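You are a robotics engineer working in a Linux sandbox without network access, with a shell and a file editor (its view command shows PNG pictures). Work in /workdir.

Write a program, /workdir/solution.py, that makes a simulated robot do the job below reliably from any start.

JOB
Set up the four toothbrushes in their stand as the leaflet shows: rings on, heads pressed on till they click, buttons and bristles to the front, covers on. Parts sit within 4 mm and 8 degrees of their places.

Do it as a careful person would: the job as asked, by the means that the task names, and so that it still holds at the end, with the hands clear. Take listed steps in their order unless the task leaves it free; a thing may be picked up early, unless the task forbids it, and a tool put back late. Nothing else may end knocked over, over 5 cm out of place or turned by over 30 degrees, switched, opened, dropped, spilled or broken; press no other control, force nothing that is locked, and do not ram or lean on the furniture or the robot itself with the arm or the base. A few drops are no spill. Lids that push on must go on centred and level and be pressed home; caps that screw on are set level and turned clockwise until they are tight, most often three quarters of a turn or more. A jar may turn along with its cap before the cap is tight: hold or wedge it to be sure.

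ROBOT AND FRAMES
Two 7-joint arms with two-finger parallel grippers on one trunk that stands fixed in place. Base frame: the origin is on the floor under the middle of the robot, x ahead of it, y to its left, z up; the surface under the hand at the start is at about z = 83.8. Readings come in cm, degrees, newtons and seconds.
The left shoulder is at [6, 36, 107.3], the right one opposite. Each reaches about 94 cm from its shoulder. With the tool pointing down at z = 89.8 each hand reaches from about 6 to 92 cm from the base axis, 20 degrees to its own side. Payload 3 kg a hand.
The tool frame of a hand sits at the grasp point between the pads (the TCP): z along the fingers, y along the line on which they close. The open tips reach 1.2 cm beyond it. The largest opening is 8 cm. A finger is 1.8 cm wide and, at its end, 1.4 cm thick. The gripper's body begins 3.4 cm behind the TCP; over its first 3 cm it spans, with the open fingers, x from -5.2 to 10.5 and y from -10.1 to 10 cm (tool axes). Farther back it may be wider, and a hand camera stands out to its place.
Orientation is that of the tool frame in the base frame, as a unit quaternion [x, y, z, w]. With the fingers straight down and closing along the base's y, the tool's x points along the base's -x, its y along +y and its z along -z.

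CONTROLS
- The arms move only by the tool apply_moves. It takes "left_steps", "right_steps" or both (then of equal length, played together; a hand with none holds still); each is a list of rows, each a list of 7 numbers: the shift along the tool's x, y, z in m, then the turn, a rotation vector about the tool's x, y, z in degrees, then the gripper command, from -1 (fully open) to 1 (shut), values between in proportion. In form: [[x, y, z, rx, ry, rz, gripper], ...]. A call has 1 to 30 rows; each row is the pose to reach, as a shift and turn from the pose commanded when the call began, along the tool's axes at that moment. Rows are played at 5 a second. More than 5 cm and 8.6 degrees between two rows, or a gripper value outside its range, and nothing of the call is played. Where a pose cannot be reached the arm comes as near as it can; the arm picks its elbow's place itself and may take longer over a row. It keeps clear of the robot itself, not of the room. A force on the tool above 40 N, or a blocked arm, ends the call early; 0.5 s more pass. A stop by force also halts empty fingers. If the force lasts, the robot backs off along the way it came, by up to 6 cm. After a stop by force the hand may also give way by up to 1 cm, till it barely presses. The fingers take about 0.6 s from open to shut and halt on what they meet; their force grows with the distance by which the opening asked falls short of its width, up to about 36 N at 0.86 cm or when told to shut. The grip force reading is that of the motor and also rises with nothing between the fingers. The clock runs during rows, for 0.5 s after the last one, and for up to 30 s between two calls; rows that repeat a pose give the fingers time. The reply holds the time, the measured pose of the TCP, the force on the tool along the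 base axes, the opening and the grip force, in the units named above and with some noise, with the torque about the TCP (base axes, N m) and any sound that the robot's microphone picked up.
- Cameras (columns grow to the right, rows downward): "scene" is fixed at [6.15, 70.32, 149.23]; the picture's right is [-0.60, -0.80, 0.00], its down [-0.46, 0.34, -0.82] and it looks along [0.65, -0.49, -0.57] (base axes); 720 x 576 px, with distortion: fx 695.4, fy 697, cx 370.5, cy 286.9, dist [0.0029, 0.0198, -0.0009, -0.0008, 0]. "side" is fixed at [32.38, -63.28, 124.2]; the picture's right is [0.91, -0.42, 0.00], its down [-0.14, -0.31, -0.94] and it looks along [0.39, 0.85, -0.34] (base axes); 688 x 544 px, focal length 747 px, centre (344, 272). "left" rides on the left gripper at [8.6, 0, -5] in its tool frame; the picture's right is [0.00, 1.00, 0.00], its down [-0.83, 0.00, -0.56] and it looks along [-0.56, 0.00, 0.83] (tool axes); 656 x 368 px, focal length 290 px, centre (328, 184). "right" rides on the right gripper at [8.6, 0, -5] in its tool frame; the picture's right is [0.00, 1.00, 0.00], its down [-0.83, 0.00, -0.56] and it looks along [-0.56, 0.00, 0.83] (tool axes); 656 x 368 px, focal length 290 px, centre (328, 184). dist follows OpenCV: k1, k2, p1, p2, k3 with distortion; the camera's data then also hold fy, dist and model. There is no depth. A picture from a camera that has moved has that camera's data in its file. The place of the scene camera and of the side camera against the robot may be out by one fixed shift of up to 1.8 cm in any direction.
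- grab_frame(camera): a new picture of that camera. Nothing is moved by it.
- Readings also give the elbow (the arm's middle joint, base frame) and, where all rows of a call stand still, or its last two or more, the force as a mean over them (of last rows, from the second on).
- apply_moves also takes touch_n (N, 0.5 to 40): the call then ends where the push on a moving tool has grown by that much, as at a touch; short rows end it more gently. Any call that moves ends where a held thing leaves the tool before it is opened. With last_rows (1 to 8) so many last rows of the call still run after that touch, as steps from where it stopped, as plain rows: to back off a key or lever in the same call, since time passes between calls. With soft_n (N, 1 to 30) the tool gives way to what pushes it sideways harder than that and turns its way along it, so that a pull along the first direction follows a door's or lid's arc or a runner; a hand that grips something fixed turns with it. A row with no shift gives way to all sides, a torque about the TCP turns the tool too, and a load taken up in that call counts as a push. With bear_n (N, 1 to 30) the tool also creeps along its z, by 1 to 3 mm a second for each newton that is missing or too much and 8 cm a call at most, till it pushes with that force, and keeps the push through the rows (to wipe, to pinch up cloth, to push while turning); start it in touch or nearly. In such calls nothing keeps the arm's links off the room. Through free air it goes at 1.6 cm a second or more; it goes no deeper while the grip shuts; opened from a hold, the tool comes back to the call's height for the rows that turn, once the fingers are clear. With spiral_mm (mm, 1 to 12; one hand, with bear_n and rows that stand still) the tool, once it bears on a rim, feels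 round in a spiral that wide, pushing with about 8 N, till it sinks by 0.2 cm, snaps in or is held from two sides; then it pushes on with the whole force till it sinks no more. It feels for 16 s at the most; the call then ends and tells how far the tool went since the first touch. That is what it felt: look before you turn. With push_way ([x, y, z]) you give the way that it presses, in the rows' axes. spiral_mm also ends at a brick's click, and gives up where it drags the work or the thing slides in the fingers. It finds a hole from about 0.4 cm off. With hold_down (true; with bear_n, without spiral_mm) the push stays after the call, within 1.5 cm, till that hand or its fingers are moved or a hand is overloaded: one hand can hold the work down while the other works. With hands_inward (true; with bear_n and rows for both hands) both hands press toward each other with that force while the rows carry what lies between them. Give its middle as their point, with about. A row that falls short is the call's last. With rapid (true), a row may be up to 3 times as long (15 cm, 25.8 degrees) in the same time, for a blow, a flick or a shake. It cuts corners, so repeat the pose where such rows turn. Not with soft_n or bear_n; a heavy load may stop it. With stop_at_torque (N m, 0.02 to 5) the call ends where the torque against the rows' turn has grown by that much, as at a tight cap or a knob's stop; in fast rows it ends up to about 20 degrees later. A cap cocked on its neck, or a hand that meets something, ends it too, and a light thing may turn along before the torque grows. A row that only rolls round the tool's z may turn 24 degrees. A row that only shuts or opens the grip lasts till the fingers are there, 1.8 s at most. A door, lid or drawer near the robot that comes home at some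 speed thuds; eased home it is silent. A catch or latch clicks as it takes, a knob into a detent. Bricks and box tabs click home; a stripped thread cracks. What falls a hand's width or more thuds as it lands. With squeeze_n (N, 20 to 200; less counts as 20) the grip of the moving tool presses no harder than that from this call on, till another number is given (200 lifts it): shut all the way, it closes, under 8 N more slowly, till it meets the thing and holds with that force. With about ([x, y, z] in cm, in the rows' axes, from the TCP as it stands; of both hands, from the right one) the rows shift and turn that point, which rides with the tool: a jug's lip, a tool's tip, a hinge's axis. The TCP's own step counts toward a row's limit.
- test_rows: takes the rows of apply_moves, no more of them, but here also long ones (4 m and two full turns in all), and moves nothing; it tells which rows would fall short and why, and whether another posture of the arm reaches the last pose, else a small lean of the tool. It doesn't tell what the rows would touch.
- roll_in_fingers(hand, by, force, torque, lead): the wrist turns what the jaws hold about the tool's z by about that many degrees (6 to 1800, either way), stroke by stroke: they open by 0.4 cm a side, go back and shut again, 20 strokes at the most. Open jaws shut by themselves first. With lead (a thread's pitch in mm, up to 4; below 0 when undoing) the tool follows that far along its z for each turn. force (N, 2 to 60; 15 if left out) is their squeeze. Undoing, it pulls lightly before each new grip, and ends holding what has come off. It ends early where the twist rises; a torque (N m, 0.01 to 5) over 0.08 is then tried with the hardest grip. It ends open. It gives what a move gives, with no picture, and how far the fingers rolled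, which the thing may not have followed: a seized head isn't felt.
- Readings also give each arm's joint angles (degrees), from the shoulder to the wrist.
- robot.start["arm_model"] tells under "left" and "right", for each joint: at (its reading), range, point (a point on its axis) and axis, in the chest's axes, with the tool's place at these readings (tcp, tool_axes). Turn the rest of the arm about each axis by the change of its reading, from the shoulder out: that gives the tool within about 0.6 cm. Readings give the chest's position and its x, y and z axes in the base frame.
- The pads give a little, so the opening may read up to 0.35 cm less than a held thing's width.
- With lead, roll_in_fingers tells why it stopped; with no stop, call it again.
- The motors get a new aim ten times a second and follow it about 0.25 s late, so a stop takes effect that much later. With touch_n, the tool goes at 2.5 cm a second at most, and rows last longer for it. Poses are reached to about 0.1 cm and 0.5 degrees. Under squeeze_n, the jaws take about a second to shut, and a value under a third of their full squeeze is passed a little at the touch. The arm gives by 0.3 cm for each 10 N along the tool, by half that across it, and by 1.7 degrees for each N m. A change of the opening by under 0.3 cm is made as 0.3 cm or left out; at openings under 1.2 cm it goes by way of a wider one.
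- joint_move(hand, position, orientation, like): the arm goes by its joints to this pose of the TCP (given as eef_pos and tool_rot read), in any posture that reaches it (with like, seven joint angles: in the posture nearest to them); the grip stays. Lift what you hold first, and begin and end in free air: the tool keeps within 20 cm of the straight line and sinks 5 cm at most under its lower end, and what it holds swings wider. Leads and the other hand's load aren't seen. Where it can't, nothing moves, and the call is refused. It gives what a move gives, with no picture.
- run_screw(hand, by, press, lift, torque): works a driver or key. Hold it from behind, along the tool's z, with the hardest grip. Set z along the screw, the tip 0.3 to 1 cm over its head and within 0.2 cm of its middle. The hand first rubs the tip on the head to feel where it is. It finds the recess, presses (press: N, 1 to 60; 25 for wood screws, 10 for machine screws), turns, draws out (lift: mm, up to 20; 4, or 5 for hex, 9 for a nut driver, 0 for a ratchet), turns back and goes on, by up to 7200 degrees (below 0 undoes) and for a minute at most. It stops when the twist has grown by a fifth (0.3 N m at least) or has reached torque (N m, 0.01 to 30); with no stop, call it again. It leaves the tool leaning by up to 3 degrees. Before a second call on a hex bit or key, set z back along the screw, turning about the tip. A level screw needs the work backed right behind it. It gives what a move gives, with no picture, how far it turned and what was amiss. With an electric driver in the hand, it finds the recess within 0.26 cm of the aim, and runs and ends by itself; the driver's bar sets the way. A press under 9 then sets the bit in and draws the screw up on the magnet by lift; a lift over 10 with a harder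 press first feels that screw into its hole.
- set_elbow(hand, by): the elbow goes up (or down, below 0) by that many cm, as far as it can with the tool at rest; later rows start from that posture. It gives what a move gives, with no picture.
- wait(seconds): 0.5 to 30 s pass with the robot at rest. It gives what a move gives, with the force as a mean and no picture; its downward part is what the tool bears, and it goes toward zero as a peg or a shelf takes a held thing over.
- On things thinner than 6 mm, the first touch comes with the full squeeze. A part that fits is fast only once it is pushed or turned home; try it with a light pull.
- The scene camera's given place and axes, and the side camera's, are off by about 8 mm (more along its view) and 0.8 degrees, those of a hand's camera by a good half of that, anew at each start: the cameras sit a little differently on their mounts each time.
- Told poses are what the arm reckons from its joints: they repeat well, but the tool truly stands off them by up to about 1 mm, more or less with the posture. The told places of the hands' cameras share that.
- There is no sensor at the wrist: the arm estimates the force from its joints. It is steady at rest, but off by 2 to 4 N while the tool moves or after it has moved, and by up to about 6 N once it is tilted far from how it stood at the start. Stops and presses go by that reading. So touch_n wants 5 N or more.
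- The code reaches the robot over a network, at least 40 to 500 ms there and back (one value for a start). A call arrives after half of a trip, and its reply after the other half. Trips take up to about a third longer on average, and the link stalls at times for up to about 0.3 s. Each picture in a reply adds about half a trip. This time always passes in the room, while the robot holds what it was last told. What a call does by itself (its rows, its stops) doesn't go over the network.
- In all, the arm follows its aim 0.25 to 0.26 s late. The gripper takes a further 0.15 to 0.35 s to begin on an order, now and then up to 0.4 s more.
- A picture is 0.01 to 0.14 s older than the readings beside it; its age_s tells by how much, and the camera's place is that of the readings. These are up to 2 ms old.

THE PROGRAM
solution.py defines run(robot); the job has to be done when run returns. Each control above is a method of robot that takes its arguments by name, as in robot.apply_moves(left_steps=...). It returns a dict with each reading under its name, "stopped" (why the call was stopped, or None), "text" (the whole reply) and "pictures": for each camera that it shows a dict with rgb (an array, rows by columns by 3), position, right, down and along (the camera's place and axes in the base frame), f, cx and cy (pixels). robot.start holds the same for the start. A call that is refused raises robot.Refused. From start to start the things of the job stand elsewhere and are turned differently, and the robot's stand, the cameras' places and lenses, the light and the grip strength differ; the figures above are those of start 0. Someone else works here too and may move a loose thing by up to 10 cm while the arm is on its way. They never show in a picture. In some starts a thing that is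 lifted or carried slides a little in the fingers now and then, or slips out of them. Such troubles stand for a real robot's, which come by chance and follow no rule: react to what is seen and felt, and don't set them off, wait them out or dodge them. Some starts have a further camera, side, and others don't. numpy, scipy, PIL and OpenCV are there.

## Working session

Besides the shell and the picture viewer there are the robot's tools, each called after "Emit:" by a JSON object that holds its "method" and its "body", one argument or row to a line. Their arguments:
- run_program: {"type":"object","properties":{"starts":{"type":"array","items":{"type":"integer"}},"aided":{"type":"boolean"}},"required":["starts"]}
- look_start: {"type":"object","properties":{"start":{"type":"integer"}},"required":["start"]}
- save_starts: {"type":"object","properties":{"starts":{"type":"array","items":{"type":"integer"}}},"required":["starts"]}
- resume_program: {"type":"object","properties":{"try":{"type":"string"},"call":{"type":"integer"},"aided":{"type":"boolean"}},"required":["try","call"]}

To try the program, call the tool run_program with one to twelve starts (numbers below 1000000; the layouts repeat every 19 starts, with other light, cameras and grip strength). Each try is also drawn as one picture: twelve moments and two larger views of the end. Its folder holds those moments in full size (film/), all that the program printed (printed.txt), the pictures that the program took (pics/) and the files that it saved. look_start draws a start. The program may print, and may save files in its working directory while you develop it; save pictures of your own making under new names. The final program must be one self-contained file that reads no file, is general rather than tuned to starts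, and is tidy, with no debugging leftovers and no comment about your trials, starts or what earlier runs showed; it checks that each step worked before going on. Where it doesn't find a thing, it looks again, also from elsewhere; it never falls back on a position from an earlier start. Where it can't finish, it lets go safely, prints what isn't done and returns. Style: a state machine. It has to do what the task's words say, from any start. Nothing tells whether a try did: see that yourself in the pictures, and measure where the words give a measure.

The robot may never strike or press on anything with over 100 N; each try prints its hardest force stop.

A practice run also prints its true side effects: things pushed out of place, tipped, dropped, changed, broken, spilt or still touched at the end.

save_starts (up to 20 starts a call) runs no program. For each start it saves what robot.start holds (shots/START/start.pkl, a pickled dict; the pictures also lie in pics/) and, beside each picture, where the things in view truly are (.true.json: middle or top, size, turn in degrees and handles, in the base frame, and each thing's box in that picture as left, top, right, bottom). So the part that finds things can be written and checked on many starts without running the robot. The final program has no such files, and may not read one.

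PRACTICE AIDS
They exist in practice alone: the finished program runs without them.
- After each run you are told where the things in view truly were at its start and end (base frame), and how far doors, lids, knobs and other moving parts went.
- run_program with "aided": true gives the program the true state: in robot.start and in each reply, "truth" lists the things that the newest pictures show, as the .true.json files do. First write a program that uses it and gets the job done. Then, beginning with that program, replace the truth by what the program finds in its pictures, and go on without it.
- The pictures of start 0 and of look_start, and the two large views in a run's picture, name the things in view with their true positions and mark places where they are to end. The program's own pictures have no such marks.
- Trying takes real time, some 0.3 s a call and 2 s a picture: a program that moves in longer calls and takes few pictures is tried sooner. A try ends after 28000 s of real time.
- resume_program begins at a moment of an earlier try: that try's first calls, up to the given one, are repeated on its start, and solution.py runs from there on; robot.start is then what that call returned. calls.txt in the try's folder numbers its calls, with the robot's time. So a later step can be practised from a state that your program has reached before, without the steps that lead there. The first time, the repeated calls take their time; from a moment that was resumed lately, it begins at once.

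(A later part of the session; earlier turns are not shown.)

```bash
cd /workdir && cat src/40_room.py src/45_stock.py
```

```text
# --------------------------------------------------------------------------- the room

KINDS = ("handle", "ring", "head", "cover")
SLOTS = range(len(HOLE_PLACES))
ROW_DISTANCE = 9.0
# kind in a tray's back row: radius and height of what it stands on, and of the peg in front of it
POSTS = {"handle": ((1.8, 2.0), (0.75, 1.2)), "head": ((0.25, 2.2), (0.95, 2.0))}


class Thing:
    """The stand or a part. `slot` is the number of the hole at which a part has been fitted."""

    def __init__(self, kind, colour, frame, slot=None):
        self.kind = kind
        self.colour = colour
        self.shape = shape_of(kind, colour)
        self.frame = frame
        self.slot = slot

    def __str__(self):
        return f"{self.colour} {self.kind}" if self.kind in ("handle", "ring") else self.kind

    @property
    def body(self):
        return self.shape, self.frame

    @property
    def place(self):
        return apply(self.frame, self.shape.core)


class Room:
    """What is known of the counter and the things on it. A part in a hand isn't among `parts`."""

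    def __init__(self):
        self.counter = STATED_COUNTER_HEIGHT
        self.bare_counter = np.zeros((0, 3))
        self.backdrop = None
        self.stand = None
        self.parts = []
        self.posts = []
        self.colours = {"handle": HANDLE_COLOURS, "ring": RING_COLOURS,
                        "head": ("bristle",) * 4, "cover": ("blue",) * 4}

    def things(self):
        return [self.stand, *self.parts] if self.stand else list(self.parts)

    def bodies(self, *without):
        return [thing.body for thing in self.things() if thing not in without]

    def neighbours(self, thing):
        """The bodies that may hide a part of a thing."""
        return [other.body for other in self.things()
                if other is not thing and norm((other.place - thing.place)[:2]) < 16]

    def fitted(self, kind, slot):
        return next((part for part in self.parts if part.kind == kind and part.slot == slot), None)

    def loose(self, kind):
        return [part for part in self.parts if part.kind == kind and part.slot is None]

    def base(self, kind, slot):
        """The thing on which a part sits when it is fitted."""
        return self.stand if kind == "handle" else self.fitted("head" if kind == "cover" else "handle", slot)

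    def seat(self, kind, slot):
        base = self.base(kind, slot).frame
        if kind == "handle":
            return base @ pose((0, HOLE_PLACES[slot], HOLE_FLOOR))
        if kind == "ring":
            return base @ pose((0, 0, SHOULDER))
        if kind == "head":
            return base @ upright((0, 0, COLLAR), wrap(yaw_of(self.stand.frame) - yaw_of(base)) / 2)
        return base @ pose(COVER_SEAT)

    def open_steps(self):
        """(kind, slot) of all that is still to be fitted, in the leaflet's order."""
        return [(kind, slot) for kind in KINDS for slot in SLOTS if not self.fitted(kind, slot)]

    def shift_thing(self, thing, seen):
        """Takes a thing, with what is fitted to it, over the place where it was seen."""
        frame = levelled(seen, thing.shape.corners[:, 2].max())
        frame[2, 3] = thing.frame[2, 3]
        change, thing.frame = frame @ inverse(thing.frame), frame
        for part in self.parts:
            if part.slot is not None and self.base(part.kind, part.slot) is thing:
                self.shift_thing(part, change @ part.frame)

    def note_posts(self):
        """The trays' sockets and pegs hardly show; they lie in rows with the parts."""
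        for kind, (under, ahead) in POSTS.items():
            feet = [part.frame[:3, 3] for part in self.loose(kind) if part.frame[2, 3] > self.counter + 0.4]
            if len(feet) >= 3:
                row = np.median([bearing(b - a) % 180 for a, b in itertools.combinations(feet, 2)])
                self.posts = [post for post in self.posts if post[0] not in (post_shape(*under), post_shape(*ahead))]
                self.posts += [(post_shape(*under), pose(foot)) for foot in feet]
                self.posts += [(post_shape(*ahead), pose(foot + ROW_DISTANCE * heading(row + 90))) for foot in feet]


class Obstacles:
    """All that a hand has to keep clear of, less the things `without` and the posts under them."""

    def __init__(self, room, *without):
        self.room = room
        posts = [(shape, frame) for shape, frame in room.posts
                 if all(norm((frame - thing.frame)[:3, 3]) > 0.8 for thing in without)]
        clouds = [apply(frame, shape.cloud) for shape, frame in room.bodies(*without) + posts]
        self.points = np.vstack(clouds + [np.zeros((0, 3))])
        self.top = self.points[:, 2].max(initial=room.counter)

    def from_walls(self, points):
        """Least distance of the points from the leaflet and what stands beside and behind it."""
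        if self.room.backdrop is None:
            return np.inf
        normal, offset = self.room.backdrop
        behind = points @ [normal[0], normal[1], 0] + normal[2] * (self.room.counter + 6) + offset
        low = points[:, 2] < self.room.counter + 12
        return min((points @ normal + offset).min(), behind[low].min(initial=np.inf))

    def from_arm(self, arm, tool, gap):
        """Least distance from an arm with its tool at a pose; below 0 if it can't get there."""
        posture, hand = Posture(arm.shoulder, tool), gripper_shape(round(gap, 1))
        if not posture.possible:
            return -1.0
        near = self.points[norm(self.points - apply(tool, (0, 0, -5))) < 15]
        return min(hand.distance(apply(inverse(tool), near)), posture.distance(self.points[::12]) - 1,
                   self.from_walls(apply(tool, hand.corners)) - 1,
                   apply(tool, HAND_CORNERS)[:, 2].min() - self.room.counter - TRAY_HEIGHT - 0.5)

    def from_load(self, shape, frame):
        near = self.points[norm(self.points - apply(frame, shape.middle)) < 10]
        corners = apply(frame, shape.corners)
        return min(shape.distance(apply(inverse(frame), near)), self.from_walls(corners),
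                   corners[:, 2].min() - self.room.counter - TRAY_HEIGHT)

    def in_passing(self, arm, tool):
        """Least distance from an arm as it is now, with its load, if its tool were at this pose."""
        least = min(self.from_arm(arm, tool, arm.span), tool[2, 3] - FINGER_TIP - self.room.counter - TRAY_HEIGHT)
        return min(least, self.from_load(arm.load.shape, tool @ arm.in_hand)) if arm.load else least


def find_route(room, arm, goal, lowest):
    """Poses by which a hand gets to `goal`, crossing at a height of `lowest` or more; None if it can't."""
    obstacles, start = Obstacles(room), arm.tool
    ends = [(end[:3, 3], 0.7 * min(1.0, obstacles.in_passing(arm, end)) - 0.1) for end in (start, goal)]

    def passable(first, second):
        distance, angle = apart(first, second)
        for share in np.random.default_rng(0).permutation(np.linspace(0, 1, int(distance / 1.2 + angle / 6) + 2)):
            tool = between(first, second, share)
            needed = min(1.3, *(slack + 0.2 * norm(tool[:3, 3] - end) for end, slack in ends))
            if obstacles.in_passing(arm, tool) < needed:
                return False
        return True

    def via(end, height, back):
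        return pose([end[0, 3] - back, end[1, 3], height], end[:3, :3])

    if apart(start, goal)[0] < 3 and passable(start, goal):
        return [goal]
    backs = (0, 4.5, -4.5, 9, 14)
    ways = itertools.product((0, 2, 5, 9, 13, 17), backs, backs, (False, True))
    for rise, back_first, back_last, unwind in sorted(ways, key=lambda way: way[0] + 0.4 * norm(way[1:3]) + 8 * way[3]):
        height = max(start[2, 3], goal[2, 3], lowest) + rise
        path = [via(start, height, back_first), via(goal, height, back_last), goal]
        if unwind:
            middle = (path[0][:3, 3] + path[1][:3, 3]) / 2
            path.insert(1, tool_pose(middle, bearing(middle - arm.shoulder) - arm.sign * MIDDLE_ROLL))
        if all(passable(first, second) for first, second in zip([start, *path], path)):
            return path
    return None


# --------------------------------------------------------------------------- choosing a grasp

class Grip:
    """How a kind of part is held and fitted.

    `sides` are the bearings of the hand in the part's frame (180 has the camera before its front),
    `spins` the turns that leave the part the same, `entry` how far above its seat it comes free.
    """

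    def __init__(self, height, width, opening, release, sides, spins, entry, hover, aside=0.0):
        self.height = height
        self.width = width
        self.opening = opening
        self.release = release
        self.sides = sides
        self.spins = spins
        self.entry = entry
        self.hover = hover
        self.aside = aside

    def grasp(self, side, pitch):
        """The tool's pose in the part's frame."""
        tilt = math.radians(abs(pitch))
        lowest_corner = FINGER_TIP * math.cos(tilt) + 0.9 * math.sin(tilt)
        return tool_pose((0, 0, self.height + lowest_corner), side, pitch)


GRIPS = {
    "handle": Grip(height=10.55, width=2.45, opening=4.4, release=3.4, sides=range(0, 360, 15), spins=(0,),
                   entry=STAND_HEIGHT - HOLE_FLOOR, hover=6.0, aside=1.2),
    "ring": Grip(height=0.1, width=2.43, opening=3.8, release=3.4, sides=(180,), spins=range(0, 360, 15),
                 entry=SHAFT_TIP - SHOULDER, hover=4.5),
    "head": Grip(height=3.25, width=0.7, opening=3.4, release=3.0, spins=(0,),
                 sides=(180, 170, 190, 158, 202, 145, 215, 0, 15, -15, 32, -32), entry=SHAFT_TIP - COLLAR, hover=5.8),
    "cover": Grip(height=1.0, width=2.23, opening=3.8, release=3.1, sides=(180,), spins=(0, 90, 180, 270),
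                  entry=2.25, hover=4.5),
}
PITCHES = (0, 10, 20, 25, 30, -10, -20)
RELAY_COST = 8.0


class Move:
    """Taking a part with one arm to the pose `target`: at a slot of the stand, or on the counter."""

    def __init__(self, arm, part, grasp, target, cost):
        self.arm = arm
        self.part = part
        self.grip = GRIPS[part.kind]
        self.grasp = grasp
        self.target = target
        self.cost = cost
        self.slot = None

    def over_part(self):
        return raised(self.part.frame @ self.grasp, self.grip.hover)

    def at_target(self, above):
        """The tool's pose with the held part this far above its target."""
        return raised(self.target, above) @ inverse(self.arm.in_hand)

    def over_target(self):
        return self.at_target(0.7 + (TRAY_HEIGHT + 0.7 if self.slot is None else self.grip.entry))

    def before_target(self):
        """Where the held part doesn't hide its seat, and shows against something else."""
        tool = self.over_target()
        return shifted(tool, heading(bearing(tool[:3, 1]) + 90) * self.grip.aside)


def strain(arm, tool, hover):
    """What it costs an arm to have its tool at a pose and above it; infinite if it can't."""
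    low, high = Posture(arm.shoulder, tool), Posture(arm.shoulder, raised(tool, hover))
    if not (low.possible and high.possible) or max(low.stretch, high.stretch) > LONGEST_STRETCH - 0.5:
        return np.inf
    return 3 * ramp(high.stretch, 64, LONGEST_STRETCH) ** 2 + abs(low.roll) / 200 + 2 * ramp(
        abs(low.roll - MIDDLE_ROLL), ROLL_PLAY - 20, ROLL_PLAY)


class Planner:
    """Finds the easiest way to get a part from one pose to another."""

    def __init__(self, room, arms):
        self.room = room
        self.arms = arms
        self.stations = {}

    def options(self, part, frame, arm, side, pitch):
        """(cost, spin) of the ways in which an arm reaches a part at this pose with this grasp."""
        key = (frame.tobytes(), arm.side, side, pitch)
        if key not in self.stations:
            grip = GRIPS[part.kind]
            costs = [strain(arm, frame @ grip.grasp(side + spin, pitch), grip.hover) for spin in grip.spins]
            self.stations[key] = sorted(option for option in zip(costs, grip.spins) if option[0] < np.inf)
        return self.stations[key]

    def first_clear(self, options, obstacles, part, frame, arm, side, pitch, gap):
        """The cheapest of the options with room for the hand, with the cost of little room added."""
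        grip, best = GRIPS[part.kind], (np.inf, None)
        for cost, spin in options:
            if cost < best[0]:
                tool = frame @ grip.grasp(side + spin, pitch)
                room = min(obstacles.from_arm(arm, raised(tool, rise), gap) for rise in (0, 1.2, 2.5, grip.hover))
                if room > 0.12:
                    best = min(best, (cost + 1.5 * ramp(room, 0.8, 0.0), spin))
        return best

    def direct(self, part, start, end, arms=None):
        """The easiest move from the pose `start` to the pose `end` with one grasp, or None."""
        grip, obstacles, ways = GRIPS[part.kind], Obstacles(self.room, part), []
        for arm, side, pitch in itertools.product(arms or self.arms, grip.sides, PITCHES):
            taking = self.options(part, start, arm, side, pitch)
            putting = self.options(part, end, arm, side, pitch) if taking else []
            if putting:
                cost = abs(pitch) / 20 + (pitch < 0) / 2 + 3 * ramp(abs(wrap(side - 180)), 0, 60)
                ways.append((cost + taking[0][0] + putting[0][0], cost, arm, side, pitch, taking, putting))
        best = None
        for least, cost, arm, side, pitch, taking, putting in sorted(ways, key=lambda way: way[0]):
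            if best and least >= best.cost:
                break
            take_cost, take_spin = self.first_clear(taking, obstacles, part, start, arm, side, pitch, grip.opening)
            put_cost, put_spin = self.first_clear(putting, obstacles, part, end, arm, side, pitch, grip.release)
            cost += take_cost + put_cost
            if cost < (best.cost if best else np.inf):
                target = end @ upright((0, 0, 0), put_spin - take_spin)
                best = Move(arm, part, grip.grasp(side + take_spin, pitch), target, cost)
        return best

    def bare_spots(self, part, near):
        """Places on the counter with room round them, the nearest first."""
        bare, obstacles, spots = self.room.bare_counter, Obstacles(self.room, part), []
        for point in bare[np.argsort(norm(bare - near))]:
            around = [point + 2.2 * heading(angle) for angle in range(0, 360, 60)]
            if (all(norm(point - spot) > 4 for spot in spots)
                    and all(norm(bare - each).min() < 1.5 for each in around)
                    and norm((obstacles.points - point)[:, :2]).min(initial=np.inf) > 4
                    and obstacles.from_walls(point[None]) > 5):
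                spots.append(point)
                yield point

    def by_relay(self, part, seat):
        """A move that sets the part down where a second one can take it to its seat, or None."""
        best, yaws = None, range(90, 271, 30) if part.kind != "ring" else (0,)
        between_arms = (seat[:3, 3] + np.mean([arm.shoulder for arm in self.arms], axis=0) + [60, 0, 0]) / 2
        for point in itertools.islice(self.bare_spots(part, between_arms), 12):
            for yaw in yaws:
                spot = upright(point, yaw)
                first = self.direct(part, part.frame, spot)
                second = first and self.direct(part, spot, seat)
                if second and (best is None or first.cost + second.cost + RELAY_COST < best.cost):
                    best = first
                    best.cost += second.cost + RELAY_COST
            if best and best.cost < RELAY_COST + 5:
                break
        return best

    def next_move(self, kind, slots):
        """Shares the loose parts out among the slots and gives the hardest of the moves, or None."""
        parts, moves = self.room.loose(kind), {}
        costs = np.full((len(parts), len(slots)), 1000.0)
        for (row, part), (column, slot) in itertools.product(enumerate(parts), enumerate(slots)):
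            if part.colour == self.room.colours[kind][slot]:
                move = self.direct(part, part.frame, self.room.seat(kind, slot))
                costs[row, column] = move.cost if move else 2 * RELAY_COST
                moves[row, column] = move
        pairs = [pair for pair in zip(*linear_sum_assignment(costs)) if pair in moves]
        for row, column in sorted(pairs, key=lambda pair: -costs[pair]):
            move = moves[row, column]
            if move:
                move.slot = slots[column]
            move = move or self.by_relay(parts[row], self.room.seat(kind, slots[column]))
            if move:
                return move
        return None


# --------------------------------------------------------------------------- keeping track

LEAST_SUPPORT = 0.3


def find_stand_again(room, views):
    """Looks for the stand, which may have been moved with what is in it. Returns whether it shows."""
    guesses, riders = [], []
    if room.stand:
        guesses.append(room.stand.frame)
        riders = [(part.shape, inverse(room.stand.frame) @ part.frame) for part in room.parts if part.slot is not None]
    feet = [(HOLE_PLACES[part.slot], frame) for part in room.parts if part.kind == "handle" and part.slot is not None
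            for frame in find_standing("handle", part.colour, 1, views, room.counter, [])]
    for (y, frame), (other_y, other) in itertools.combinations_with_replacement(feet, 2):
        yaw = yaw_of(frame) if y == other_y else bearing((other - frame)[:3, 3] / (other_y - y)) - 90
        guesses.append(upright([*frame[:2, 3], room.counter], yaw) @ pose((0, -y, 0)))
    frame = find_stand(views, room.counter, guesses, lambda guess: [(shape, guess @ on) for shape, on in riders])
    if frame is None:
        return False
    if room.stand:
        room.shift_thing(room.stand, frame)
    else:
        room.stand = Thing("stand", "white", upright([*frame[:2, 3], room.counter], yaw_of(frame)))
        for kind, names, table in zip(KINDS, (HANDLE_COLOURS, RING_COLOURS), read_labels(frame, views)):
            order = linear_sum_assignment(-table - 0.3 * np.eye(len(SLOTS)))[1]
            room.colours[kind] = tuple(names[index] for index in order)
    return True


def take_stock(room, views, held):
    """Finds the stand and the loose parts afresh. Returns the names of what doesn't show."""
    room.parts = [part for part in room.parts if part.slot is not None]
    missing = [] if find_stand_again(room, views) else ["stand"]
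    for kind in KINDS:
        wanted = collections.Counter(room.colours[kind])
        wanted.subtract(part.colour for part in room.parts + held if part.kind == kind)
        for colour, count in (+wanted).items():
            frames = find_standing(kind, colour, count, views, room.counter, room.bodies())
            room.parts += [Thing(kind, colour, frame) for frame in frames]
            missing += [str(Thing(kind, colour, None))] * (count - len(frames))
    room.note_posts()
    return missing


def borne_out(found, thing):
    return min(found.support, found.support_of(thing.shape.pieces[0].colour)) > LEAST_SUPPORT


def yaw_doubt(thing, frame, view, usual):
    """A handle's turn shows only from the side that has the button, a ring's not at all."""
    aside = abs(bearing(apply(inverse(frame), view.eye))) > 55
    return 0.2 if thing.kind == "ring" or thing.kind == "handle" and aside else usual


def sight_loose(room, part, view):
    """The pose of a loose part from close by; None if it isn't there."""
    others, doubt_at = room.neighbours(part), resting(part.shape, 0.5, yaw_doubt(part, part.frame, view, 8))
    found = fit(part.shape, part.frame, [view], doubt_at(part.frame), others, reach=0.5)
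    if found.support < 0.55:
        found = max(found, locate(part.shape, [part.frame], [view], others, doubt_at), key=lambda each: each.support)
    return found.frame if borne_out(found, part) else None


def sight_fitted(room, thing, view, loose=1.0):
    """The fit of the stand or of a part in it, which is within about `loose` times the usual doubt."""
    if thing.kind == "stand":
        doubt = resting(thing.shape, 0.3 * loose, 2 * loose, lift=0.08, lean=0.1)
    else:
        yaw = yaw_doubt(thing, thing.frame, view, 5 * loose)
        doubt = resting(thing.shape, 0.25 * loose, yaw, lift=0.08 * loose, lean=0.5 * loose)
    return fit(thing.shape, thing.frame, [view], doubt(thing.frame), room.neighbours(thing), reach=0.45 * loose)


def sight_held(room, arm, view, loose=1.0):
    """The fit of the part in a hand, which may have slid or swung between the pads."""
    view = View(view.picture, view.camera, view.tool, view.gap)
    shape, frame = arm.held_body()
    about = tool_pose(view.tool[:3, 3], bearing(view.tool[:3, 1]) - 90)
    doubt = Doubt(about, (0.12 * loose, 0.06, 0.1 * loose), (0.8, 1.0 * loose, yaw_doubt(arm.load, frame, view, 3)))
    return fit(shape, frame, [view], doubt, room.bodies(), reach=0.3 * loose)
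```

```bash
cd /workdir && cat src/50_job.py dev/hook.py dev/build.py dev/rv.py
```

```text
# --------------------------------------------------------------------------- the job

SAFE_HEIGHT = 25.0
PARKING = (48.0, 48.0, 28.0)
# For each round of looking and each hand: x, y, azimuth and pitch of its viewpoints.
VIEWPOINTS = (
    {"left": ((63, 62, -20, 0), (64, 52, 10, 0), (66, 42, -45, 0), (67, 30, 0, -25), (66, 18, 45, 0), (66, 8, 0, 15)),
     "right": ((63, -40, 20, 0), (64, -30, -10, 0), (66, -20, 45, 0), (66, -14, 0, -22), (66, -4, -45, 0),
               (66, 2, 0, 15))},
    {"left": ((68, 66, 0, 12), (70, 52, 30, 5), (60, 40, 0, -15), (72, 32, -30, 8), (72, 20, 25, 8), (62, 10, -20, -10)),
     "right": ((68, -44, 0, 12), (70, -32, -30, 5), (60, -22, 0, -15), (72, -14, 30, 8), (68, -2, -25, 10),
               (60, 2, 20, -10))},
)
MOST_SETBACKS = 14


class Job:
    """The state machine. Each state is a method that returns the next state, or None at the end."""

    def __init__(self, robot):
        readings = dict(robot.start)
        self.robot = robot
        self.arms = [Arm(robot, side, readings) for side in ("left", "right")]
        self.room = Room()
        self.move = None
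        self.way_out = None
        self.setbacks = 0

    def run(self):
        state = self.survey
        while state:
            try:
                state = state()
            except (Setback, self.robot.Refused) as setback:
                print(f"Setback: {setback}.")
                self.setbacks += 1
                state = self.recover if self.setbacks <= MOST_SETBACKS else None
        self.finish()

    # ---- getting about

    def travel(self, arm, goal, lowest=None):
        """Brings a hand to a pose. Unless told otherwise, it crosses over the top of everything."""
        if lowest is None:
            lowest = Obstacles(self.room).top + 3.5
        path = find_route(self.room, arm, goal, lowest)
        if path is None:
            raise Setback(f"there is no clear way for the {arm.side} hand")
        arm.follow(path)

    def park(self, arm):
        goal = tool_pose([PARKING[0], PARKING[1] * arm.sign, self.room.counter + PARKING[2]], 0)
        if apart(arm.tool, goal)[0] > 2:
            self.travel(arm, goal)

    def make_way_for(self, arm):
        for other in self.arms:
            if other is not arm:
                self.park(other)

    def withdraw(self):
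        """Lifts the working hand from between things, if that is where it is."""
        way_out, self.way_out = self.way_out, None
        if way_out is not None:
            self.move.arm.follow([way_out])

    def look_round(self, arm, viewpoints):
        """Views from those of the viewpoints that the hand can get to."""
        self.make_way_for(arm)
        views, height = [], self.room.counter + SAFE_HEIGHT
        for x, y, azimuth, pitch in viewpoints:
            path = find_route(self.room, arm, tool_pose((x, y, height), azimuth, pitch), height)
            if path:
                arm.follow(path)
                views.append(arm.look())
        return views

    # ---- states

    def survey(self):
        room, views, missing = self.room, [], []
        for viewpoints in VIEWPOINTS:
            for arm in self.arms:
                views += self.look_round(arm, viewpoints[arm.side])
                if not arm.calibrated:
                    points = calibrate([view for view in views if view.camera is arm.camera])
                    if points is not None:
                        arm.calibrated = True
                        room.bare_counter = np.vstack([room.bare_counter, points])
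                        room.counter = float(np.median(room.bare_counter[:, 2]))
            missing = take_stock(room, views, [arm.load for arm in self.arms if arm.load])
            if not missing and all(arm.calibrated for arm in self.arms):
                break
        if "stand" in missing:
            raise Setback("the stand doesn't show")
        if missing:
            print("Not found so far:", ", ".join(missing))
        if room.backdrop is None:
            farthest = max(thing.place[0] for thing in room.things())
            room.backdrop = find_backdrop(triangulate(views), room.counter, farthest)
        return self.choose

    def choose(self):
        steps = self.room.open_steps()
        if not steps:
            return self.check
        kind = steps[0][0]
        self.move = Planner(self.room, self.arms).next_move(kind, [slot for each, slot in steps if each == kind])
        if self.move is None:
            raise Setback(f"no {kind} that is still needed was found within reach")
        return self.approach

    def approach(self):
        """Brings the hand over the part and looks at it from close by."""
        move, arm, part = self.move, self.move.arm, self.move.part
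        self.make_way_for(arm)
        arm.aim_opening(move.grip.opening)
        for _ in range(3):
            self.travel(arm, move.over_part())
            frame = sight_loose(self.room, part, arm.look())
            if frame is None:
                raise Setback(f"the {part} is no longer where it was")
            part.frame = frame
            if np.all(np.less(apart(arm.tool, move.over_part()), (0.8, 10))):
                return self.grasp
        raise Setback(f"the {part} doesn't show clearly")

    def grasp(self):
        move, arm, part = self.move, self.move.arm, self.move.part
        goal = part.frame @ move.grasp
        arm.follow([move.over_part()])
        self.way_out = arm.tool
        if arm.feel_towards(goal, 6) and arm.tool[2, 3] > goal[2, 3] + 0.3:
            raise Setback(f"the fingers met something on their way down to the {part}")
        in_hand = inverse(raised(goal, arm.tool[2, 3] - goal[2, 3])) @ part.frame
        arm.shut()
        if abs(arm.gap - move.grip.width) > 0.25:
            raise Setback(f"the fingers didn't close on the {part} as they should")
        self.room.parts.remove(part)
        arm.load, arm.in_hand = part, in_hand
        arm.follow([raised(arm.tool, 3.2)])
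        self.way_out = None
        return self.carry

    def carry(self):
        self.travel(self.move.arm, self.move.before_target(), lowest=0)
        return self.align

    def align(self):
        """Looks at the held part and its seat together, and brings the one over the other."""
        move, arm, room = self.move, self.move.arm, self.room
        for _ in range(4):
            view = arm.look()
            held = sight_held(room, arm, view)
            if held.support < LEAST_SUPPORT:
                raise Setback(f"the {move.part} doesn't show in the fingers")
            arm.in_hand = inverse(view.tool) @ held.frame
            if move.slot is not None:
                view.load = arm.held_body()
                self.sight_seat(view)
            if np.all(np.less(apart(view.tool @ arm.in_hand, move.before_target() @ arm.in_hand), (0.5, 5))):
                arm.follow([move.over_target()])
                self.way_out = move.at_target(move.grip.hover)
                return self.put_down if move.slot is None else getattr(self, "fit_" + move.part.kind)
            arm.follow([move.before_target()])
        raise Setback(f"the {move.part} can't be brought over its place")

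    def sight_seat(self, view):
        move, room = self.move, self.room
        base, seat = room.base(move.part.kind, move.slot), room.seat(move.part.kind, move.slot)
        found = sight_fitted(room, base, view)
        if found.support < LEAST_SUPPORT:
            raise Setback(f"the {base} is no longer where it was")
        seen = levelled(found.frame @ inverse(base.frame) @ seat, move.grip.entry)
        room.shift_thing(base, found.frame)
        turned = yaw_of(room.seat(move.part.kind, move.slot)) - yaw_of(move.target)
        move.target = upright(seen[:3, 3], yaw_of(move.target) + wrap(turned, 360 / len(move.grip.spins)))

    def height_left(self):
        """How far the held part still is above its target."""
        return self.move.arm.tool[2, 3] - self.move.at_target(0)[2, 3]

    def lower(self, force, beyond):
        """Lowers the held part till it meets something. Returns how far it then is above its target."""
        self.move.arm.feel_towards(self.move.at_target(-beyond), force)
        return self.height_left()

    def put_down(self):
        if self.lower(5, 0.5) > 0.5:
            raise Setback(f"the {self.move.part} met something above the counter")
        return self.let_go

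    def fit_handle(self):
        if self.lower(6, 0.4) > 1.5:
            self.move.arm.bear_down(10, 3, spiral_mm=5)
        if self.height_left() > 0.4:
            raise Setback(f"the {self.move.part} didn't go into its hole")
        return self.let_go

    def fit_ring(self):
        if self.lower(6, 0.05) > 0.45:
            raise Setback(f"the {self.move.part} didn't go over the collar")
        return self.let_go

    def fit_head(self):
        arm = self.move.arm
        if self.lower(7, 0.0) > 1.7:
            raise Setback("the head didn't go onto its shaft")
        for force in (30, 38):
            arm.feel_towards(self.move.at_target(-1.5), force, step=0.15)
            if "snap" in arm.readings["heard"]:
                return self.let_go
        raise Setback("the head didn't click")

    def fit_cover(self):
        if self.lower(6, 0.05) > 0.6:
            raise Setback("the cover didn't go over the bristles")
        return self.let_go

    def let_go(self):
        move, arm, part = self.move, self.move.arm, self.move.part
        part.frame, part.slot = move.target.copy(), move.slot
        if move.slot is not None:
            part.frame[2, 3] = self.room.seat(part.kind, move.slot)[2, 3]
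        arm.open_to(move.grip.release)
        self.room.parts.append(part)
        self.withdraw()
        return self.choose if move.slot is None else self.verify

    def verify(self):
        part = self.move.part
        found = sight_fitted(self.room, part, self.move.arm.look())
        if found.support > LEAST_SUPPORT:
            self.room.shift_thing(part, found.frame)
        return self.choose

    def check(self):
        return None

    def recover(self):
        """Gets the hand free and has everything looked at again."""
        if self.move:
            arm = self.move.arm
            if not arm.load:
                arm.open_to(self.move.grip.opening)
            self.withdraw()
            if arm.load:
                return None
        return self.survey

    def finish(self):
        for arm in self.arms:
            self.park(arm)
        left = [f"{kind} {slot + 1}" for kind, slot in self.room.open_steps()]
        print(f"Not done (brushes counted from the left): {', '.join(left)}." if left else "All four brushes are set up.")


def run(robot):
    Job(robot).run()
# ---- dev hook
import pickle as _pk, time as _time, copy as _copy
np.set_printoptions(precision=2, suppress=True, linewidth=200)
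_LOG = []; _T = {"truth": [], "job": None, "state": ""}; _F = open("dev.txt", "w")
def _say(*a):
    print(*a, file=_F, flush=True)
def _tframe(t): return upright([t['centre'][0], t['centre'][1], t['foot_top_z'][0]], t['yaw'] - 90)
def _true(kind, frame, colour=None):
    c = [t for t in _T["truth"] if kind in t['name'] and (kind not in ("handle", "ring") or colour in t['name'])]
    c = [t for t in c if norm(_tframe(t)[:3, 3] - frame[:3, 3]) < 4 or kind in ("handle", "ring", "stand")]
    return min(c, key=lambda t: norm(_tframe(t)[:3, 3] - frame[:3, 3])) if c else None
def _err(thing, frame, shape=None):
    t = _true(thing.kind, frame, thing.colour)
    if not t: return ""
    mid = apply(frame, [0, 0, thing.shape.middle[2]])
    return f"err {mid - t['centre']} {wrap(yaw_of(frame) - t['yaw'] + 90, {'cover': 90, 'ring': 1e-3}.get(thing.kind, 360)):.0f} lean {lean_of(frame):.1f}/{t['tilt']}"
def _snapshot(job):
    r = job.room
    return dict(things=[(t.kind, t.colour, None if t.frame is None else t.frame.copy(), t.slot) for t in r.things()], counter=r.counter,
                loads={a.side: (a.load.kind, a.load.colour, a.in_hand.copy()) for a in job.arms if a.load})
def _look(self):
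    reply = self.robot.grab_frame(camera=self.side); _T["truth"] = reply.get("truth", [])
    pic = reply["pictures"][self.side]
    _LOG.append(dict(picture=pic, side=self.side, tool=self.tool, gap=self.gap, state=_T["state"], truth=_T["truth"], time=self.readings["time"], **_snapshot(_T["job"])))
    return View(pic, self.camera, self.tool, self.gap, self.held_body())
Arm.look = _look
_play = Arm.play
def _play2(self, poses, **o):
    try:
        return _play(self, poses, **o)
    finally:
        r = self.readings; e = apart(self.tool, poses[-1])
        if o or r["stopped"] or r["heard"] or e[0] > 0.5 and len(poses) != 29:
            _say(f"      play t={r['time']} {o} n={len(poses)} at {self.tool[:3,3]} left {self.tool[:3,3]-poses[-1][:3,3]} F {self.force} gap {self.gap} heard '{r['heard']}' {(r['stopped'] or '').replace('stopped in ', '').replace('the force on the tool changed by as much as was asked', 'TOUCH').split(';')[0][:90]}")
Arm.play = _play2
def _wrap(name, show):
    f = globals()[name]
    def g(*a, **k):
        r = f(*a, **k); _say(f"    {name} #{len(_LOG)-1}", show(r, *a)); return r
    globals()[name] = g
_wrap("sight_loose", lambda r, room, part, view: f"{part} " + ("None" if r is None else f"d {r[:3,3]-part.frame[:3,3]} {wrap(yaw_of(r)-yaw_of(part.frame)):.0f} {_err(part, r)}"))
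_wrap("sight_fitted", lambda r, room, th, *a: f"{th} s {r.support:.2f}/{r.count} d {r.frame[:3,3]-th.frame[:3,3]} {wrap(yaw_of(r.frame)-yaw_of(th.frame)):.0f} {_err(th, r.frame)}")
_wrap("sight_held", lambda r, room, arm, *a: f"{arm.load} s {r.support:.2f}/{r.count} d {r.frame[:3,3]-arm.held_body()[1][:3,3]} {turn_vector(r.frame@inverse(arm.held_body()[1]))} {_err(arm.load, r.frame)}")
_wrap("take_stock", lambda r, room, *a: f"missing {r} " + " ".join(f"{t.kind[:2]}{t.frame[:3,3].round(1)}{yaw_of(t.frame)%360:.0f}" for t in room.things() if t.slot is None))
_CP = {}
def _checkpoint(job):
    r = job.room
    _CP[_T["calls"]] = dict(time=job.arms[0].readings["time"], snap=_snapshot(job), bare=r.bare_counter, backdrop=r.backdrop, colours=r.colours,
        posts=[(s.corners[:, :2].max().round(3), s.corners[:, 2].max().round(3), f) for s, f in r.posts], cams={a.side: (a.camera.error, a.camera.gain) for a in job.arms},
        readings={k: v for k, v in job.arms[0].readings.items() if k not in ("pictures", "truth")}, grips={a.side: a.grip for a in job.arms})
    _pk.dump(_CP, open("cp.pkl", "wb"))
def _restore(job):
    import glob
    name, call = open("/workdir/dev/resume.txt").read().split(); _T["calls"] = int(call)
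    c = _pk.load(open(f"/workdir/runs/{name}/cp.pkl", "rb"))[int(call)]; r = job.room
    r.counter, r.bare_counter, r.backdrop, r.colours = c["snap"]["counter"], c["bare"], c["backdrop"], c["colours"]
    r.posts = [(post_shape(float(a), float(b)), f) for a, b, f in c["posts"]]
    for k, col, f, s in c["snap"]["things"]:
        if k == "stand": r.stand = Thing(k, col, f)
        else: r.parts.append(Thing(k, col, f, s))
    for a in job.arms:
        a.camera.error, a.camera.gain = c["cams"][a.side]; a.calibrated = True; a.grip = c["grips"][a.side]
class _Robot:
    def __init__(self, robot):
        self._r = robot; self.Refused = robot.Refused; self.start = robot.start
        if robot.start.get("time", 1) > 0:
            name, call = open("/workdir/dev/resume.txt").read().split()
            self.start = _pk.load(open(f"/workdir/runs/{name}/cp.pkl", "rb"))[int(call)]["readings"]
    def __getattr__(self, name):
        def f(**k):
            _T["calls"] += 1
            return getattr(self._r, name)(**k)
        return f
_T["calls"] = 0
_survey = Job.survey
def _survey2(self):
    if self.room.stand is None and self.robot.start["time"] > 0 and not _LOG:
        _restore(self); return self.choose
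    return _survey(self)
Job.survey = _survey2
def _state(name):
    f = getattr(Job, name)
    def g(self):
        _T["job"] = self; _T["state"] = name; m = self.move
        if name == "choose": _checkpoint(self)
        if name == "approach":
            side = bearing(m.grasp[:3, 1]) - 90
            _say(f"== call {_T['calls']} t={m.arm.readings['time']:.0f} cpu={_time.process_time():.0f} {m.part} at {m.part.frame[:3,3]} -> {m.slot if m.slot is not None else m.target[:3,3]} {m.arm.side} side {wrap(side-180):.0f} pitch {math.degrees(math.asin(m.grasp[:3,2]@heading(side))):.0f} cost {m.cost:.1f}")
        elif name not in ("choose", "grasp", "carry", "align", "let_go", "verify") and not name.startswith("fit_"): _say("  " + name)
        try:
            return f(self)
        except Exception as e:
            _say("  !!", name, repr(e)); raise
    setattr(Job, name, g)
for _n in [n for n in vars(Job) if n in ("survey", "choose", "approach", "grasp", "carry", "align", "put_down", "let_go", "verify", "check", "recover", "regain") or n.startswith("fit_")]: _state(_n)
_run = run
def run(robot):
    try:
        _run(_Robot(robot))
    finally:
        j = _T["job"]
        _pk.dump(dict(log=_LOG, cams={a.side: (a.camera.error, a.camera.gain) for a in j.arms}, bare=j.room.bare_counter, backdrop=j.room.backdrop), open("log.pkl", "wb"))
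        _say(f"end t={j.arms[0].readings['time']:.0f} cpu={_time.process_time():.0f} pics={len(_LOG)} setbacks={j.setbacks}")

MOST_SETBACKS = 3
import glob,sys
src=''.join(open(f).read() for f in sorted(glob.glob('/workdir/src/*.py')))
open('/workdir/dev/sol.py','w').write(src)
if len(sys.argv)>1:
    open('/workdir/solution.py','w').write(src+''.join('\n\n'+open(f).read() for f in sys.argv[1:] if f!='final'))
import sys; sys.path.insert(0,'/workdir/dev')
from util import *
class FA: pass
def load(run):
    D=pickle.load(open(glob.glob(f'/workdir/runs/{run}*/log.pkl')[0],'rb')); cams={}
    for s,(e,g) in D['cams'].items(): cams[s]=Camera(); cams[s].error=e; cams[s].gain=g
    D['cam']=cams; return D
def state(D,i):
    l=D['log'][i]; R=Room(); R.counter=l['counter']; R.backdrop=D['backdrop']; R.bare_counter=D['bare']
    for k,c,f,s in l['things']:
        t=Thing(k,c,f,s)
        if k=='stand': R.stand=t
        else: R.parts.append(t)
    a=Arm.__new__(Arm); a.side=l['side']; a.sign=1 if a.side=='left' else -1; a.shoulder=np.array([6,36*a.sign,107.3]); a.camera=D['cam'][a.side]
    a.readings={a.side+'_eef_pos':l['tool'][:3,3],a.side+'_tool_rot':Rotation.from_matrix(l['tool'][:3,:3]).as_quat(),a.side+'_finger_gap':l['gap']}; a.load=None; a.grip=1-l['gap']/4
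    if a.side in l['loads']:
        k,c,ih=l['loads'][a.side]; a.load=Thing(k,c,None); a.in_hand=ih
    v=View(l['picture'],a.camera,l['tool'],l['gap'],a.held_body())
    return R,a,v
def full(v,items,others=(),scale=2):
    im=cv2.resize(v.raw,None,fx=scale,fy=scale,interpolation=cv2.INTER_CUBIC)
    for shape,frame in items:
        pts,px,nr,inner,outer=outline(v,shape,frame,[o for o in others if o[1] is not frame])
        if len(px):
            o,w=edge_candidates(v,px,nr,inner,outer,2); ok=((np.abs(o)<1)&(w>.15)).any(1)
            for p,k in zip((px+.5)*scale-.5,ok): cv2.circle(im,tuple(np.round(p).astype(int)),1,(0,255,0) if k else (255,0,0),-1)
    return im
def save(im,name='/tmp/v.png'): cv2.imwrite(name,im[:,:,::-1])
if __name__=='__main__':
    D=load(sys.argv[1]); ims=[]
    for i in map(int,sys.argv[2:]):
        R,a,v=state(D,i); B=R.bodies()+([a.held_body()] if a.load else []); v.load=None
        ims.append(full(v,B,B,2 if len(sys.argv)==3 else 1))
    while len(ims)>1 and len(ims)%2: ims.append(ims[0]*0)
    save(ims[0] if len(ims)==1 else np.vstack([np.hstack(ims[i:i+2]) for i in range(0,len(ims),2)]))
```

```bash
cd /workdir && ls runs | tail -15; ls runs/016_start2; cat runs/016_start2/dev.txt | cut -c1-260; echo; cat runs/016_start2/printed.txt | tail -20
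```

```text
015_start0
015_start1
015_start9
016_start10
016_start11
016_start12
016_start18
016_start2
016_start3
016_start4
016_start5
016_start6
016_start7
016_start8
016_start9
calls.txt
cp.pkl
dev.txt
film
film.png
log.pkl
pics
printed.txt
solution.py
  survey
    take_stock #11 missing [] st[81.8 15.8 83.8]190 ha[85.3 40.8 84.6]181 ha[85.4 54.  84.6]179 ha[85.3 34.2 84.6]180 ha[85.3 47.4 84.6]180 ri[76.4 47.5 84.6]351 ri[74.8 32.9 84.6]3 ri[76.4 54.1 84.6]343 ri[76.3 40.9 84.6]343 he[81.5 -9.3 84.6]218 he[ 81.1 -15
== call 27 t=55 cpu=33 purple handle at [85.3  47.42 84.65] -> 3 left side 0 pitch 30 cost 2.0
    sight_loose #12 purple handle d [ 0.09 -0.01 -0.06] -0 err [-0.03 -0.09  0.04] -1 lean 0.1/0
      play t=99.6 {'touch_n': 6} n=18 at [85.39 47.36 96.65] left [ 0.02 -0.05  0.02] F [1.5 0.  0.8] gap 4.4 heard '' 
    sight_held #13 purple handle s 0.73/305 d [-0.16 -0.02 -0.01] [0.45 1.11 0.07] err [ 0.05 -0.16  0.01] 0 lean 1.4/1
    sight_fitted #13 stand s 0.97/273 d [-0.04 -0.01 -0.02] -0 err [ 0.03 -0.11 -0.02] 0 lean 0.0/0
      play t=111.5 {'touch_n': 6} n=11 at [83.03  8.5  96.8 ] left [ 0.06 -0.02  0.44] F [0.  0.  4.7] gap 2.43 heard '' 
    sight_fitted #14 purple handle s 0.80/265 d [ 0.02 -0.06 -0.06] 0 err [ 0.1  -0.15 -0.01] 0 lean 0.3/0
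== call 43 t=116 cpu=34 pink handle at [85.33 34.2  84.63] -> 2 left side 0 pitch 30 cost 2.4
    sight_loose #15 pink handle d [ 0.01 -0.05 -0.02] -1 err [ 0.01 -0.13  0.07] -1 lean 0.3/0
      play t=125.0 {'touch_n': 6} n=18 at [85.28 34.16 96.6 ] left [-0.02 -0.02 -0.06] F [ 0.7 -1.1  1. ] gap 4.43 heard '' 
    sight_held #16 pink handle s 0.74/286 d [-0.07  0.05 -0.02] [0.74 0.98 0.81] err [ 0.04 -0.15 -0.05] 1 lean 1.2/1
    sight_fitted #16 stand s 0.95/243 d [ 0.01  0.   -0.02] -0 err [ 0.04 -0.11 -0.02] 0 lean 0.0/0
      play t=134.9 {'touch_n': 6} n=11 at [82.04 13.4  96.7 ] left [-0.   -0.04  0.41] F [ 0.9 -2.   1.6] gap 2.44 heard '' row 11 (left hand): TOUCH
    sight_fitted #17 pink handle s 0.85/267 d [ 0.    0.03 -0.02] -0 err [-0.01 -0.12  0.03] -0 lean 0.2/0
== call 56 t=138 cpu=35 black handle at [85.36 53.98 84.62] -> 1 left side 0 pitch 25 cost 2.7
    sight_loose #18 black handle d [ 0.07 -0.02 -0.03] 1 err [ 0.04 -0.13  0.03] 0 lean 0.0/0
      play t=148.3 {'touch_n': 6} n=18 at [85.47 53.99 96.54] left [ 0.03  0.02 -0.06] F [-2.3  0.9  1.9] gap 4.44 heard '' 
    sight_held #19 black handle s 0.72/282 d [-0.09 -0.01 -0.09] [ 0.38  1.13 -0.36] err [ 0.09 -0.13 -0.05] -0 lean 1.5/1
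    sight_fitted #19 stand s 0.91/200 d [-0.04  0.   -0.02] 0 err [ 0.   -0.11 -0.02] 0 lean 0.0/0
      play t=160.9 {'touch_n': 6} n=11 at [81.06 18.32 96.67] left [-0.05 -0.02  0.35] F [ 0.9 -0.4  2.1] gap 2.44 heard '' row 11 (left hand): TOUCH
    sight_fitted #20 black handle s 0.81/248 d [ 0.07 -0.04 -0.04] 0 err [ 0.05 -0.08  0.01] 1 lean 0.2/0
== call 70 t=164 cpu=36 teal handle at [85.29 40.81 84.64] -> 0 left side 0 pitch 20 cost 2.2
    sight_loose #21 teal handle d [ 0.04 -0.07 -0.04] -2 err [-0.08 -0.13  0.05] -1 lean 0.2/0
      play t=172.3 {'touch_n': 6} n=17 at [85.33 40.72 96.62] left [ 0.02 -0.07  0.03] F [-0.6 -1.4  2. ] gap 4.44 heard '' 
      play t=177.2 {} n=12 at [ 79.72  24.72 102.19] left [0.52 1.75 2.07] F [ 0.9 -1.4  0.3] gap 0.0 heard '' row 9 (left hand): the held thing left the tool
  !! carry Setback('the teal handle slipped out of the fingers')
  recover
      play t=179.0 {} n=3 at [ 79.74  24.74 102.21] left [0.02 0.02 0.02] F [-1.2  0.2  2. ] gap 4.37 heard 'thud, thud' 
  survey
      play t=184.2 {} n=23 at [ 63.01  61.95 108.79] left [ 0.01 -0.05 -0.01] F [-0.2 -0.1  2.5] gap 4.37 heard 'thud' 
    take_stock #33 missing ['teal handle'] st[81.8 15.8 83.8]190 ri[76.4 47.5 84.6]343 ri[74.  34.3 84.6]5 ri[76.4 54.1 84.6]3 ri[76.3 40.9 84.6]10 he[ 81.1 -15.8  84.6]145 he[81.4 -9.2 84.6]217 he[ 80.7 -22.4  84.6]180 he[81.7 -2.2 84.6]223 co[ 71.7 -21.9  84
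    take_stock #45 missing ['teal handle'] st[81.7 15.8 83.8]190 ri[76.4 47.4 84.6]355 ri[74.  34.3 84.6]359 ri[76.4 54.1 84.6]10 ri[76.3 40.8 84.6]3 he[ 80.8 -22.4  84.6]176 he[ 81.1 -15.8  84.6]143 he[81.5 -9.2 84.6]220 he[81.9 -2.7 84.6]177 co[72.8 -2.2 84.
  !! choose Setback('no handle that is still needed was found within reach')
  recover
  survey
    take_stock #57 missing ['teal handle'] st[81.8 15.8 83.8]190 ri[76.4 47.5 84.6]343 ri[73.9 34.3 84.6]345 ri[76.4 54.1 84.6]26 ri[76.4 40.9 84.6]15 he[ 81.1 -15.8  84.6]145 he[ 80.7 -22.4  84.6]179 he[81.7 -2.7 84.7]176 he[81.5 -9.3 84.6]220 co[ 71.7 -21.9 
      play t=459.7 {} n=13 at [ 62.4    0.74 108.82] left [ 2.4  -1.26  0.02] F [-0.1 -1.   0.1] gap 8.0 heard '' 
  !! survey Setback("the right arm didn't get through: None")
  recover
  survey
      play t=460.5 {} n=26 at [ 62.45   0.58 109.32] left [14.45 48.58 -2.48] F [ 1.8 -1.5 -0.5] gap 8.0 heard '' 
  !! survey Setback("the right arm didn't get through: None")
      play t=461.6 {} n=26 at [ 62.39   0.47 110.61] left [14.39 48.47 -1.19] F [ 1.7 -1.9  0.8] gap 8.0 heard '' 
end t=462 cpu=119 pics=69 setbacks=4

    _run(_Robot(robot))
    ~~~~^^^^^^^^^^^^^^^
  File "solution.py", line 1713, in run
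    Job(robot).run()
    ~~~~~~~~~~~~~~^^
  File "solution.py", line 1492, in run
    self.finish()
    ~~~~~~~~~~~^^
  File "solution.py", line 1707, in finish
    self.park(arm)
    ~~~~~~~~~^^^^^
  File "solution.py", line 1508, in park
    self.travel(arm, goal)
    ~~~~~~~~~~~^^^^^^^^^^^
  File "solution.py", line 1503, in travel
    arm.follow(path)
    ~~~~~~~~~~^^^^^^
  File "solution.py", line 990, in follow
    raise Setback(f"the {self.side} arm didn't get through: {stopped}")
<run_path>.Setback: the right arm didn't get through: None
```

```bash
cd /workdir && for s in 5 12 6 18; do echo "--- $s"; grep -n -B6 -A8 '!!' runs/016_start$s/dev.txt | cut -c1-230 | head -44; done
```

```text
--- 5
8-      play t=120.1 {'touch_n': 6} n=11 at [74.91 29.9  96.64] left [ 0.   -0.06  0.4 ] F [ 0.1 -0.7  3. ] gap 2.46 heard '' 
9-    sight_fitted #14 black handle s 0.88/225 d [ 0.03 -0.08 -0.07] 0 err [ 0.16 -0.01 -0.02] 0 lean 0.0/0
10-== call 46 t=125 cpu=32 teal handle at [77.09 51.47 84.59] -> 0 left side 0 pitch 10 cost 2.6
11-    sight_loose #15 teal handle d [ 0.06  0.02 -0.01] 2 err [ 0.14 -0.1   0.03] 0 lean 0.1/0
12-      play t=136.1 {'touch_n': 6} n=18 at [77.13 51.52 96.52] left [-0.01  0.01  0.06] F [-0.9  0.4 -0.6] gap 4.44 heard '' 
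13-      play t=138.9 {} n=3 at [77.12 51.56 99.68] left [-0.01  0.05 -0.04] F [-1.4 -0.5 -0.2] gap 0.42 heard '' row 3 (left hand): the held thing left the tool
14:  !! grasp Setback("the left arm didn't get through: stopped in row 3 (left hand): the held thing left the tool; the commanded pose is now the measured one")
15-  recover
16-end t=145 cpu=33 pics=16 setbacks=1
--- 12
22-      play t=177.2 {'touch_n': 6} n=11 at [73.35 23.55 96.5 ] left [0.03 0.02 0.39] F [0.3 1.4 3.4] gap 2.45 heard '' row 11 (left hand): TOUCH
23-    sight_fitted #20 black handle s 0.82/213 d [ 0.1   0.05 -0.03] 1 err [-0.01  0.1   0.02] 0 lean 0.2/0
24-== call 70 t=180 cpu=35 teal handle at [76.48 50.13 84.61] -> 0 left side 0 pitch 0 cost 1.3
25-    sight_loose #21 teal handle d [-0.   -0.01 -0.01] -1 err [-0.06  0.04  0.05] -1 lean 0.4/0
26-      play t=190.4 {'touch_n': 6} n=17 at [76.42 50.15 96.4 ] left [ 0.   -0.    0.05] F [-1.3  0.2  3.4] gap 4.36 heard '' 
27-      play t=193.6 {} n=3 at [76.42 50.13 99.56] left [ 0.   -0.01 -0.06] F [0.2 0.  0.3] gap 1.46 heard '' row 3 (left hand): the held thing left the tool
28:  !! grasp Setback("the left arm didn't get through: stopped in row 3 (left hand): the held thing left the tool; the commanded pose is now the measured one")
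29-  recover
30-end t=201 cpu=35 pics=22 setbacks=1
--- 6
112-      play t=545.2 {'touch_n': 6} n=9 at [ 77.7    9.76 104.98] left [ 0.01 -0.05  0.07] F [ 1.3 -4.4  0.7] gap 2.23 heard '' 
113-    sight_fitted #54 cover s 0.95/93 d [ 0.   -0.07 -0.08] -2 err [ 0.11 -0.16 -0.13] -0 lean 0.1/0
114-== call 256 t=548 cpu=56 cover at [ 72.5  -23.22  84.59] -> 2 right side -180 pitch 30 cost 3.1
115-    sight_loose #55 cover d [ 0.04  0.08 -0.02] -0 err [0.05 0.05 0.02] 1 lean 0.4/0
116-      play t=567.1 {'touch_n': 6} n=13 at [ 72.55 -23.11  87.05] left [-0.01  0.03 -0.01] F [-1.9 -1.   0. ] gap 3.83 heard '' 
117-      play t=575.0 {} n=24 at [ 75.76   3.53 109.99] left [-0.22 -1.62  2.06] F [-2.2 -0.6 -0.5] gap 2.2 heard '' 
118:  !! carry Setback("the right arm didn't get through: None")
119-  recover
120-end t=576 cpu=56 pics=56 setbacks=1
--- 18
43-    sight_held #29 green ring s 0.82/98 d [ 0.   -0.07  0.11] [-2.26 -3.19 -0.  ] err [ 0.11 -0.26  0.01] 0 lean 3.8/4
44-    sight_fitted #29 pink handle s 0.87/259 d [-0.02  0.    0.02] -5 err [-0.02 -0.21  0.07] -2 lean 0.2/0
45-    sight_held #30 green ring s 0.80/99 d [ 0.01 -0.03  0.01] [-0.67 -0.56 -0.  ] err [ 0.13 -0.26 -0.04] 0 lean 1.1/1
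46-    sight_fitted #30 pink handle s 0.89/240 d [-0.18  0.12  0.05] 7 err [-0.11 -0.14  0.1 ] 5 lean 0.6/0
47-    sight_held #31 green ring s 0.84/98 d [-0.06  0.03  0.  ] [-0.03 -0.09 -0.  ] err [ 0.15 -0.27 -0.02] 0 lean 0.3/1
48-    sight_fitted #31 pink handle s 0.90/247 d [ 0.04 -0.04  0.01] -6 err [ 0.01 -0.22  0.06] -0 lean 0.2/0
49:  !! align Setback("the green ring can't be brought over its place")
50-  recover
51-end t=266 cpu=38 pics=32 setbacks=1
```

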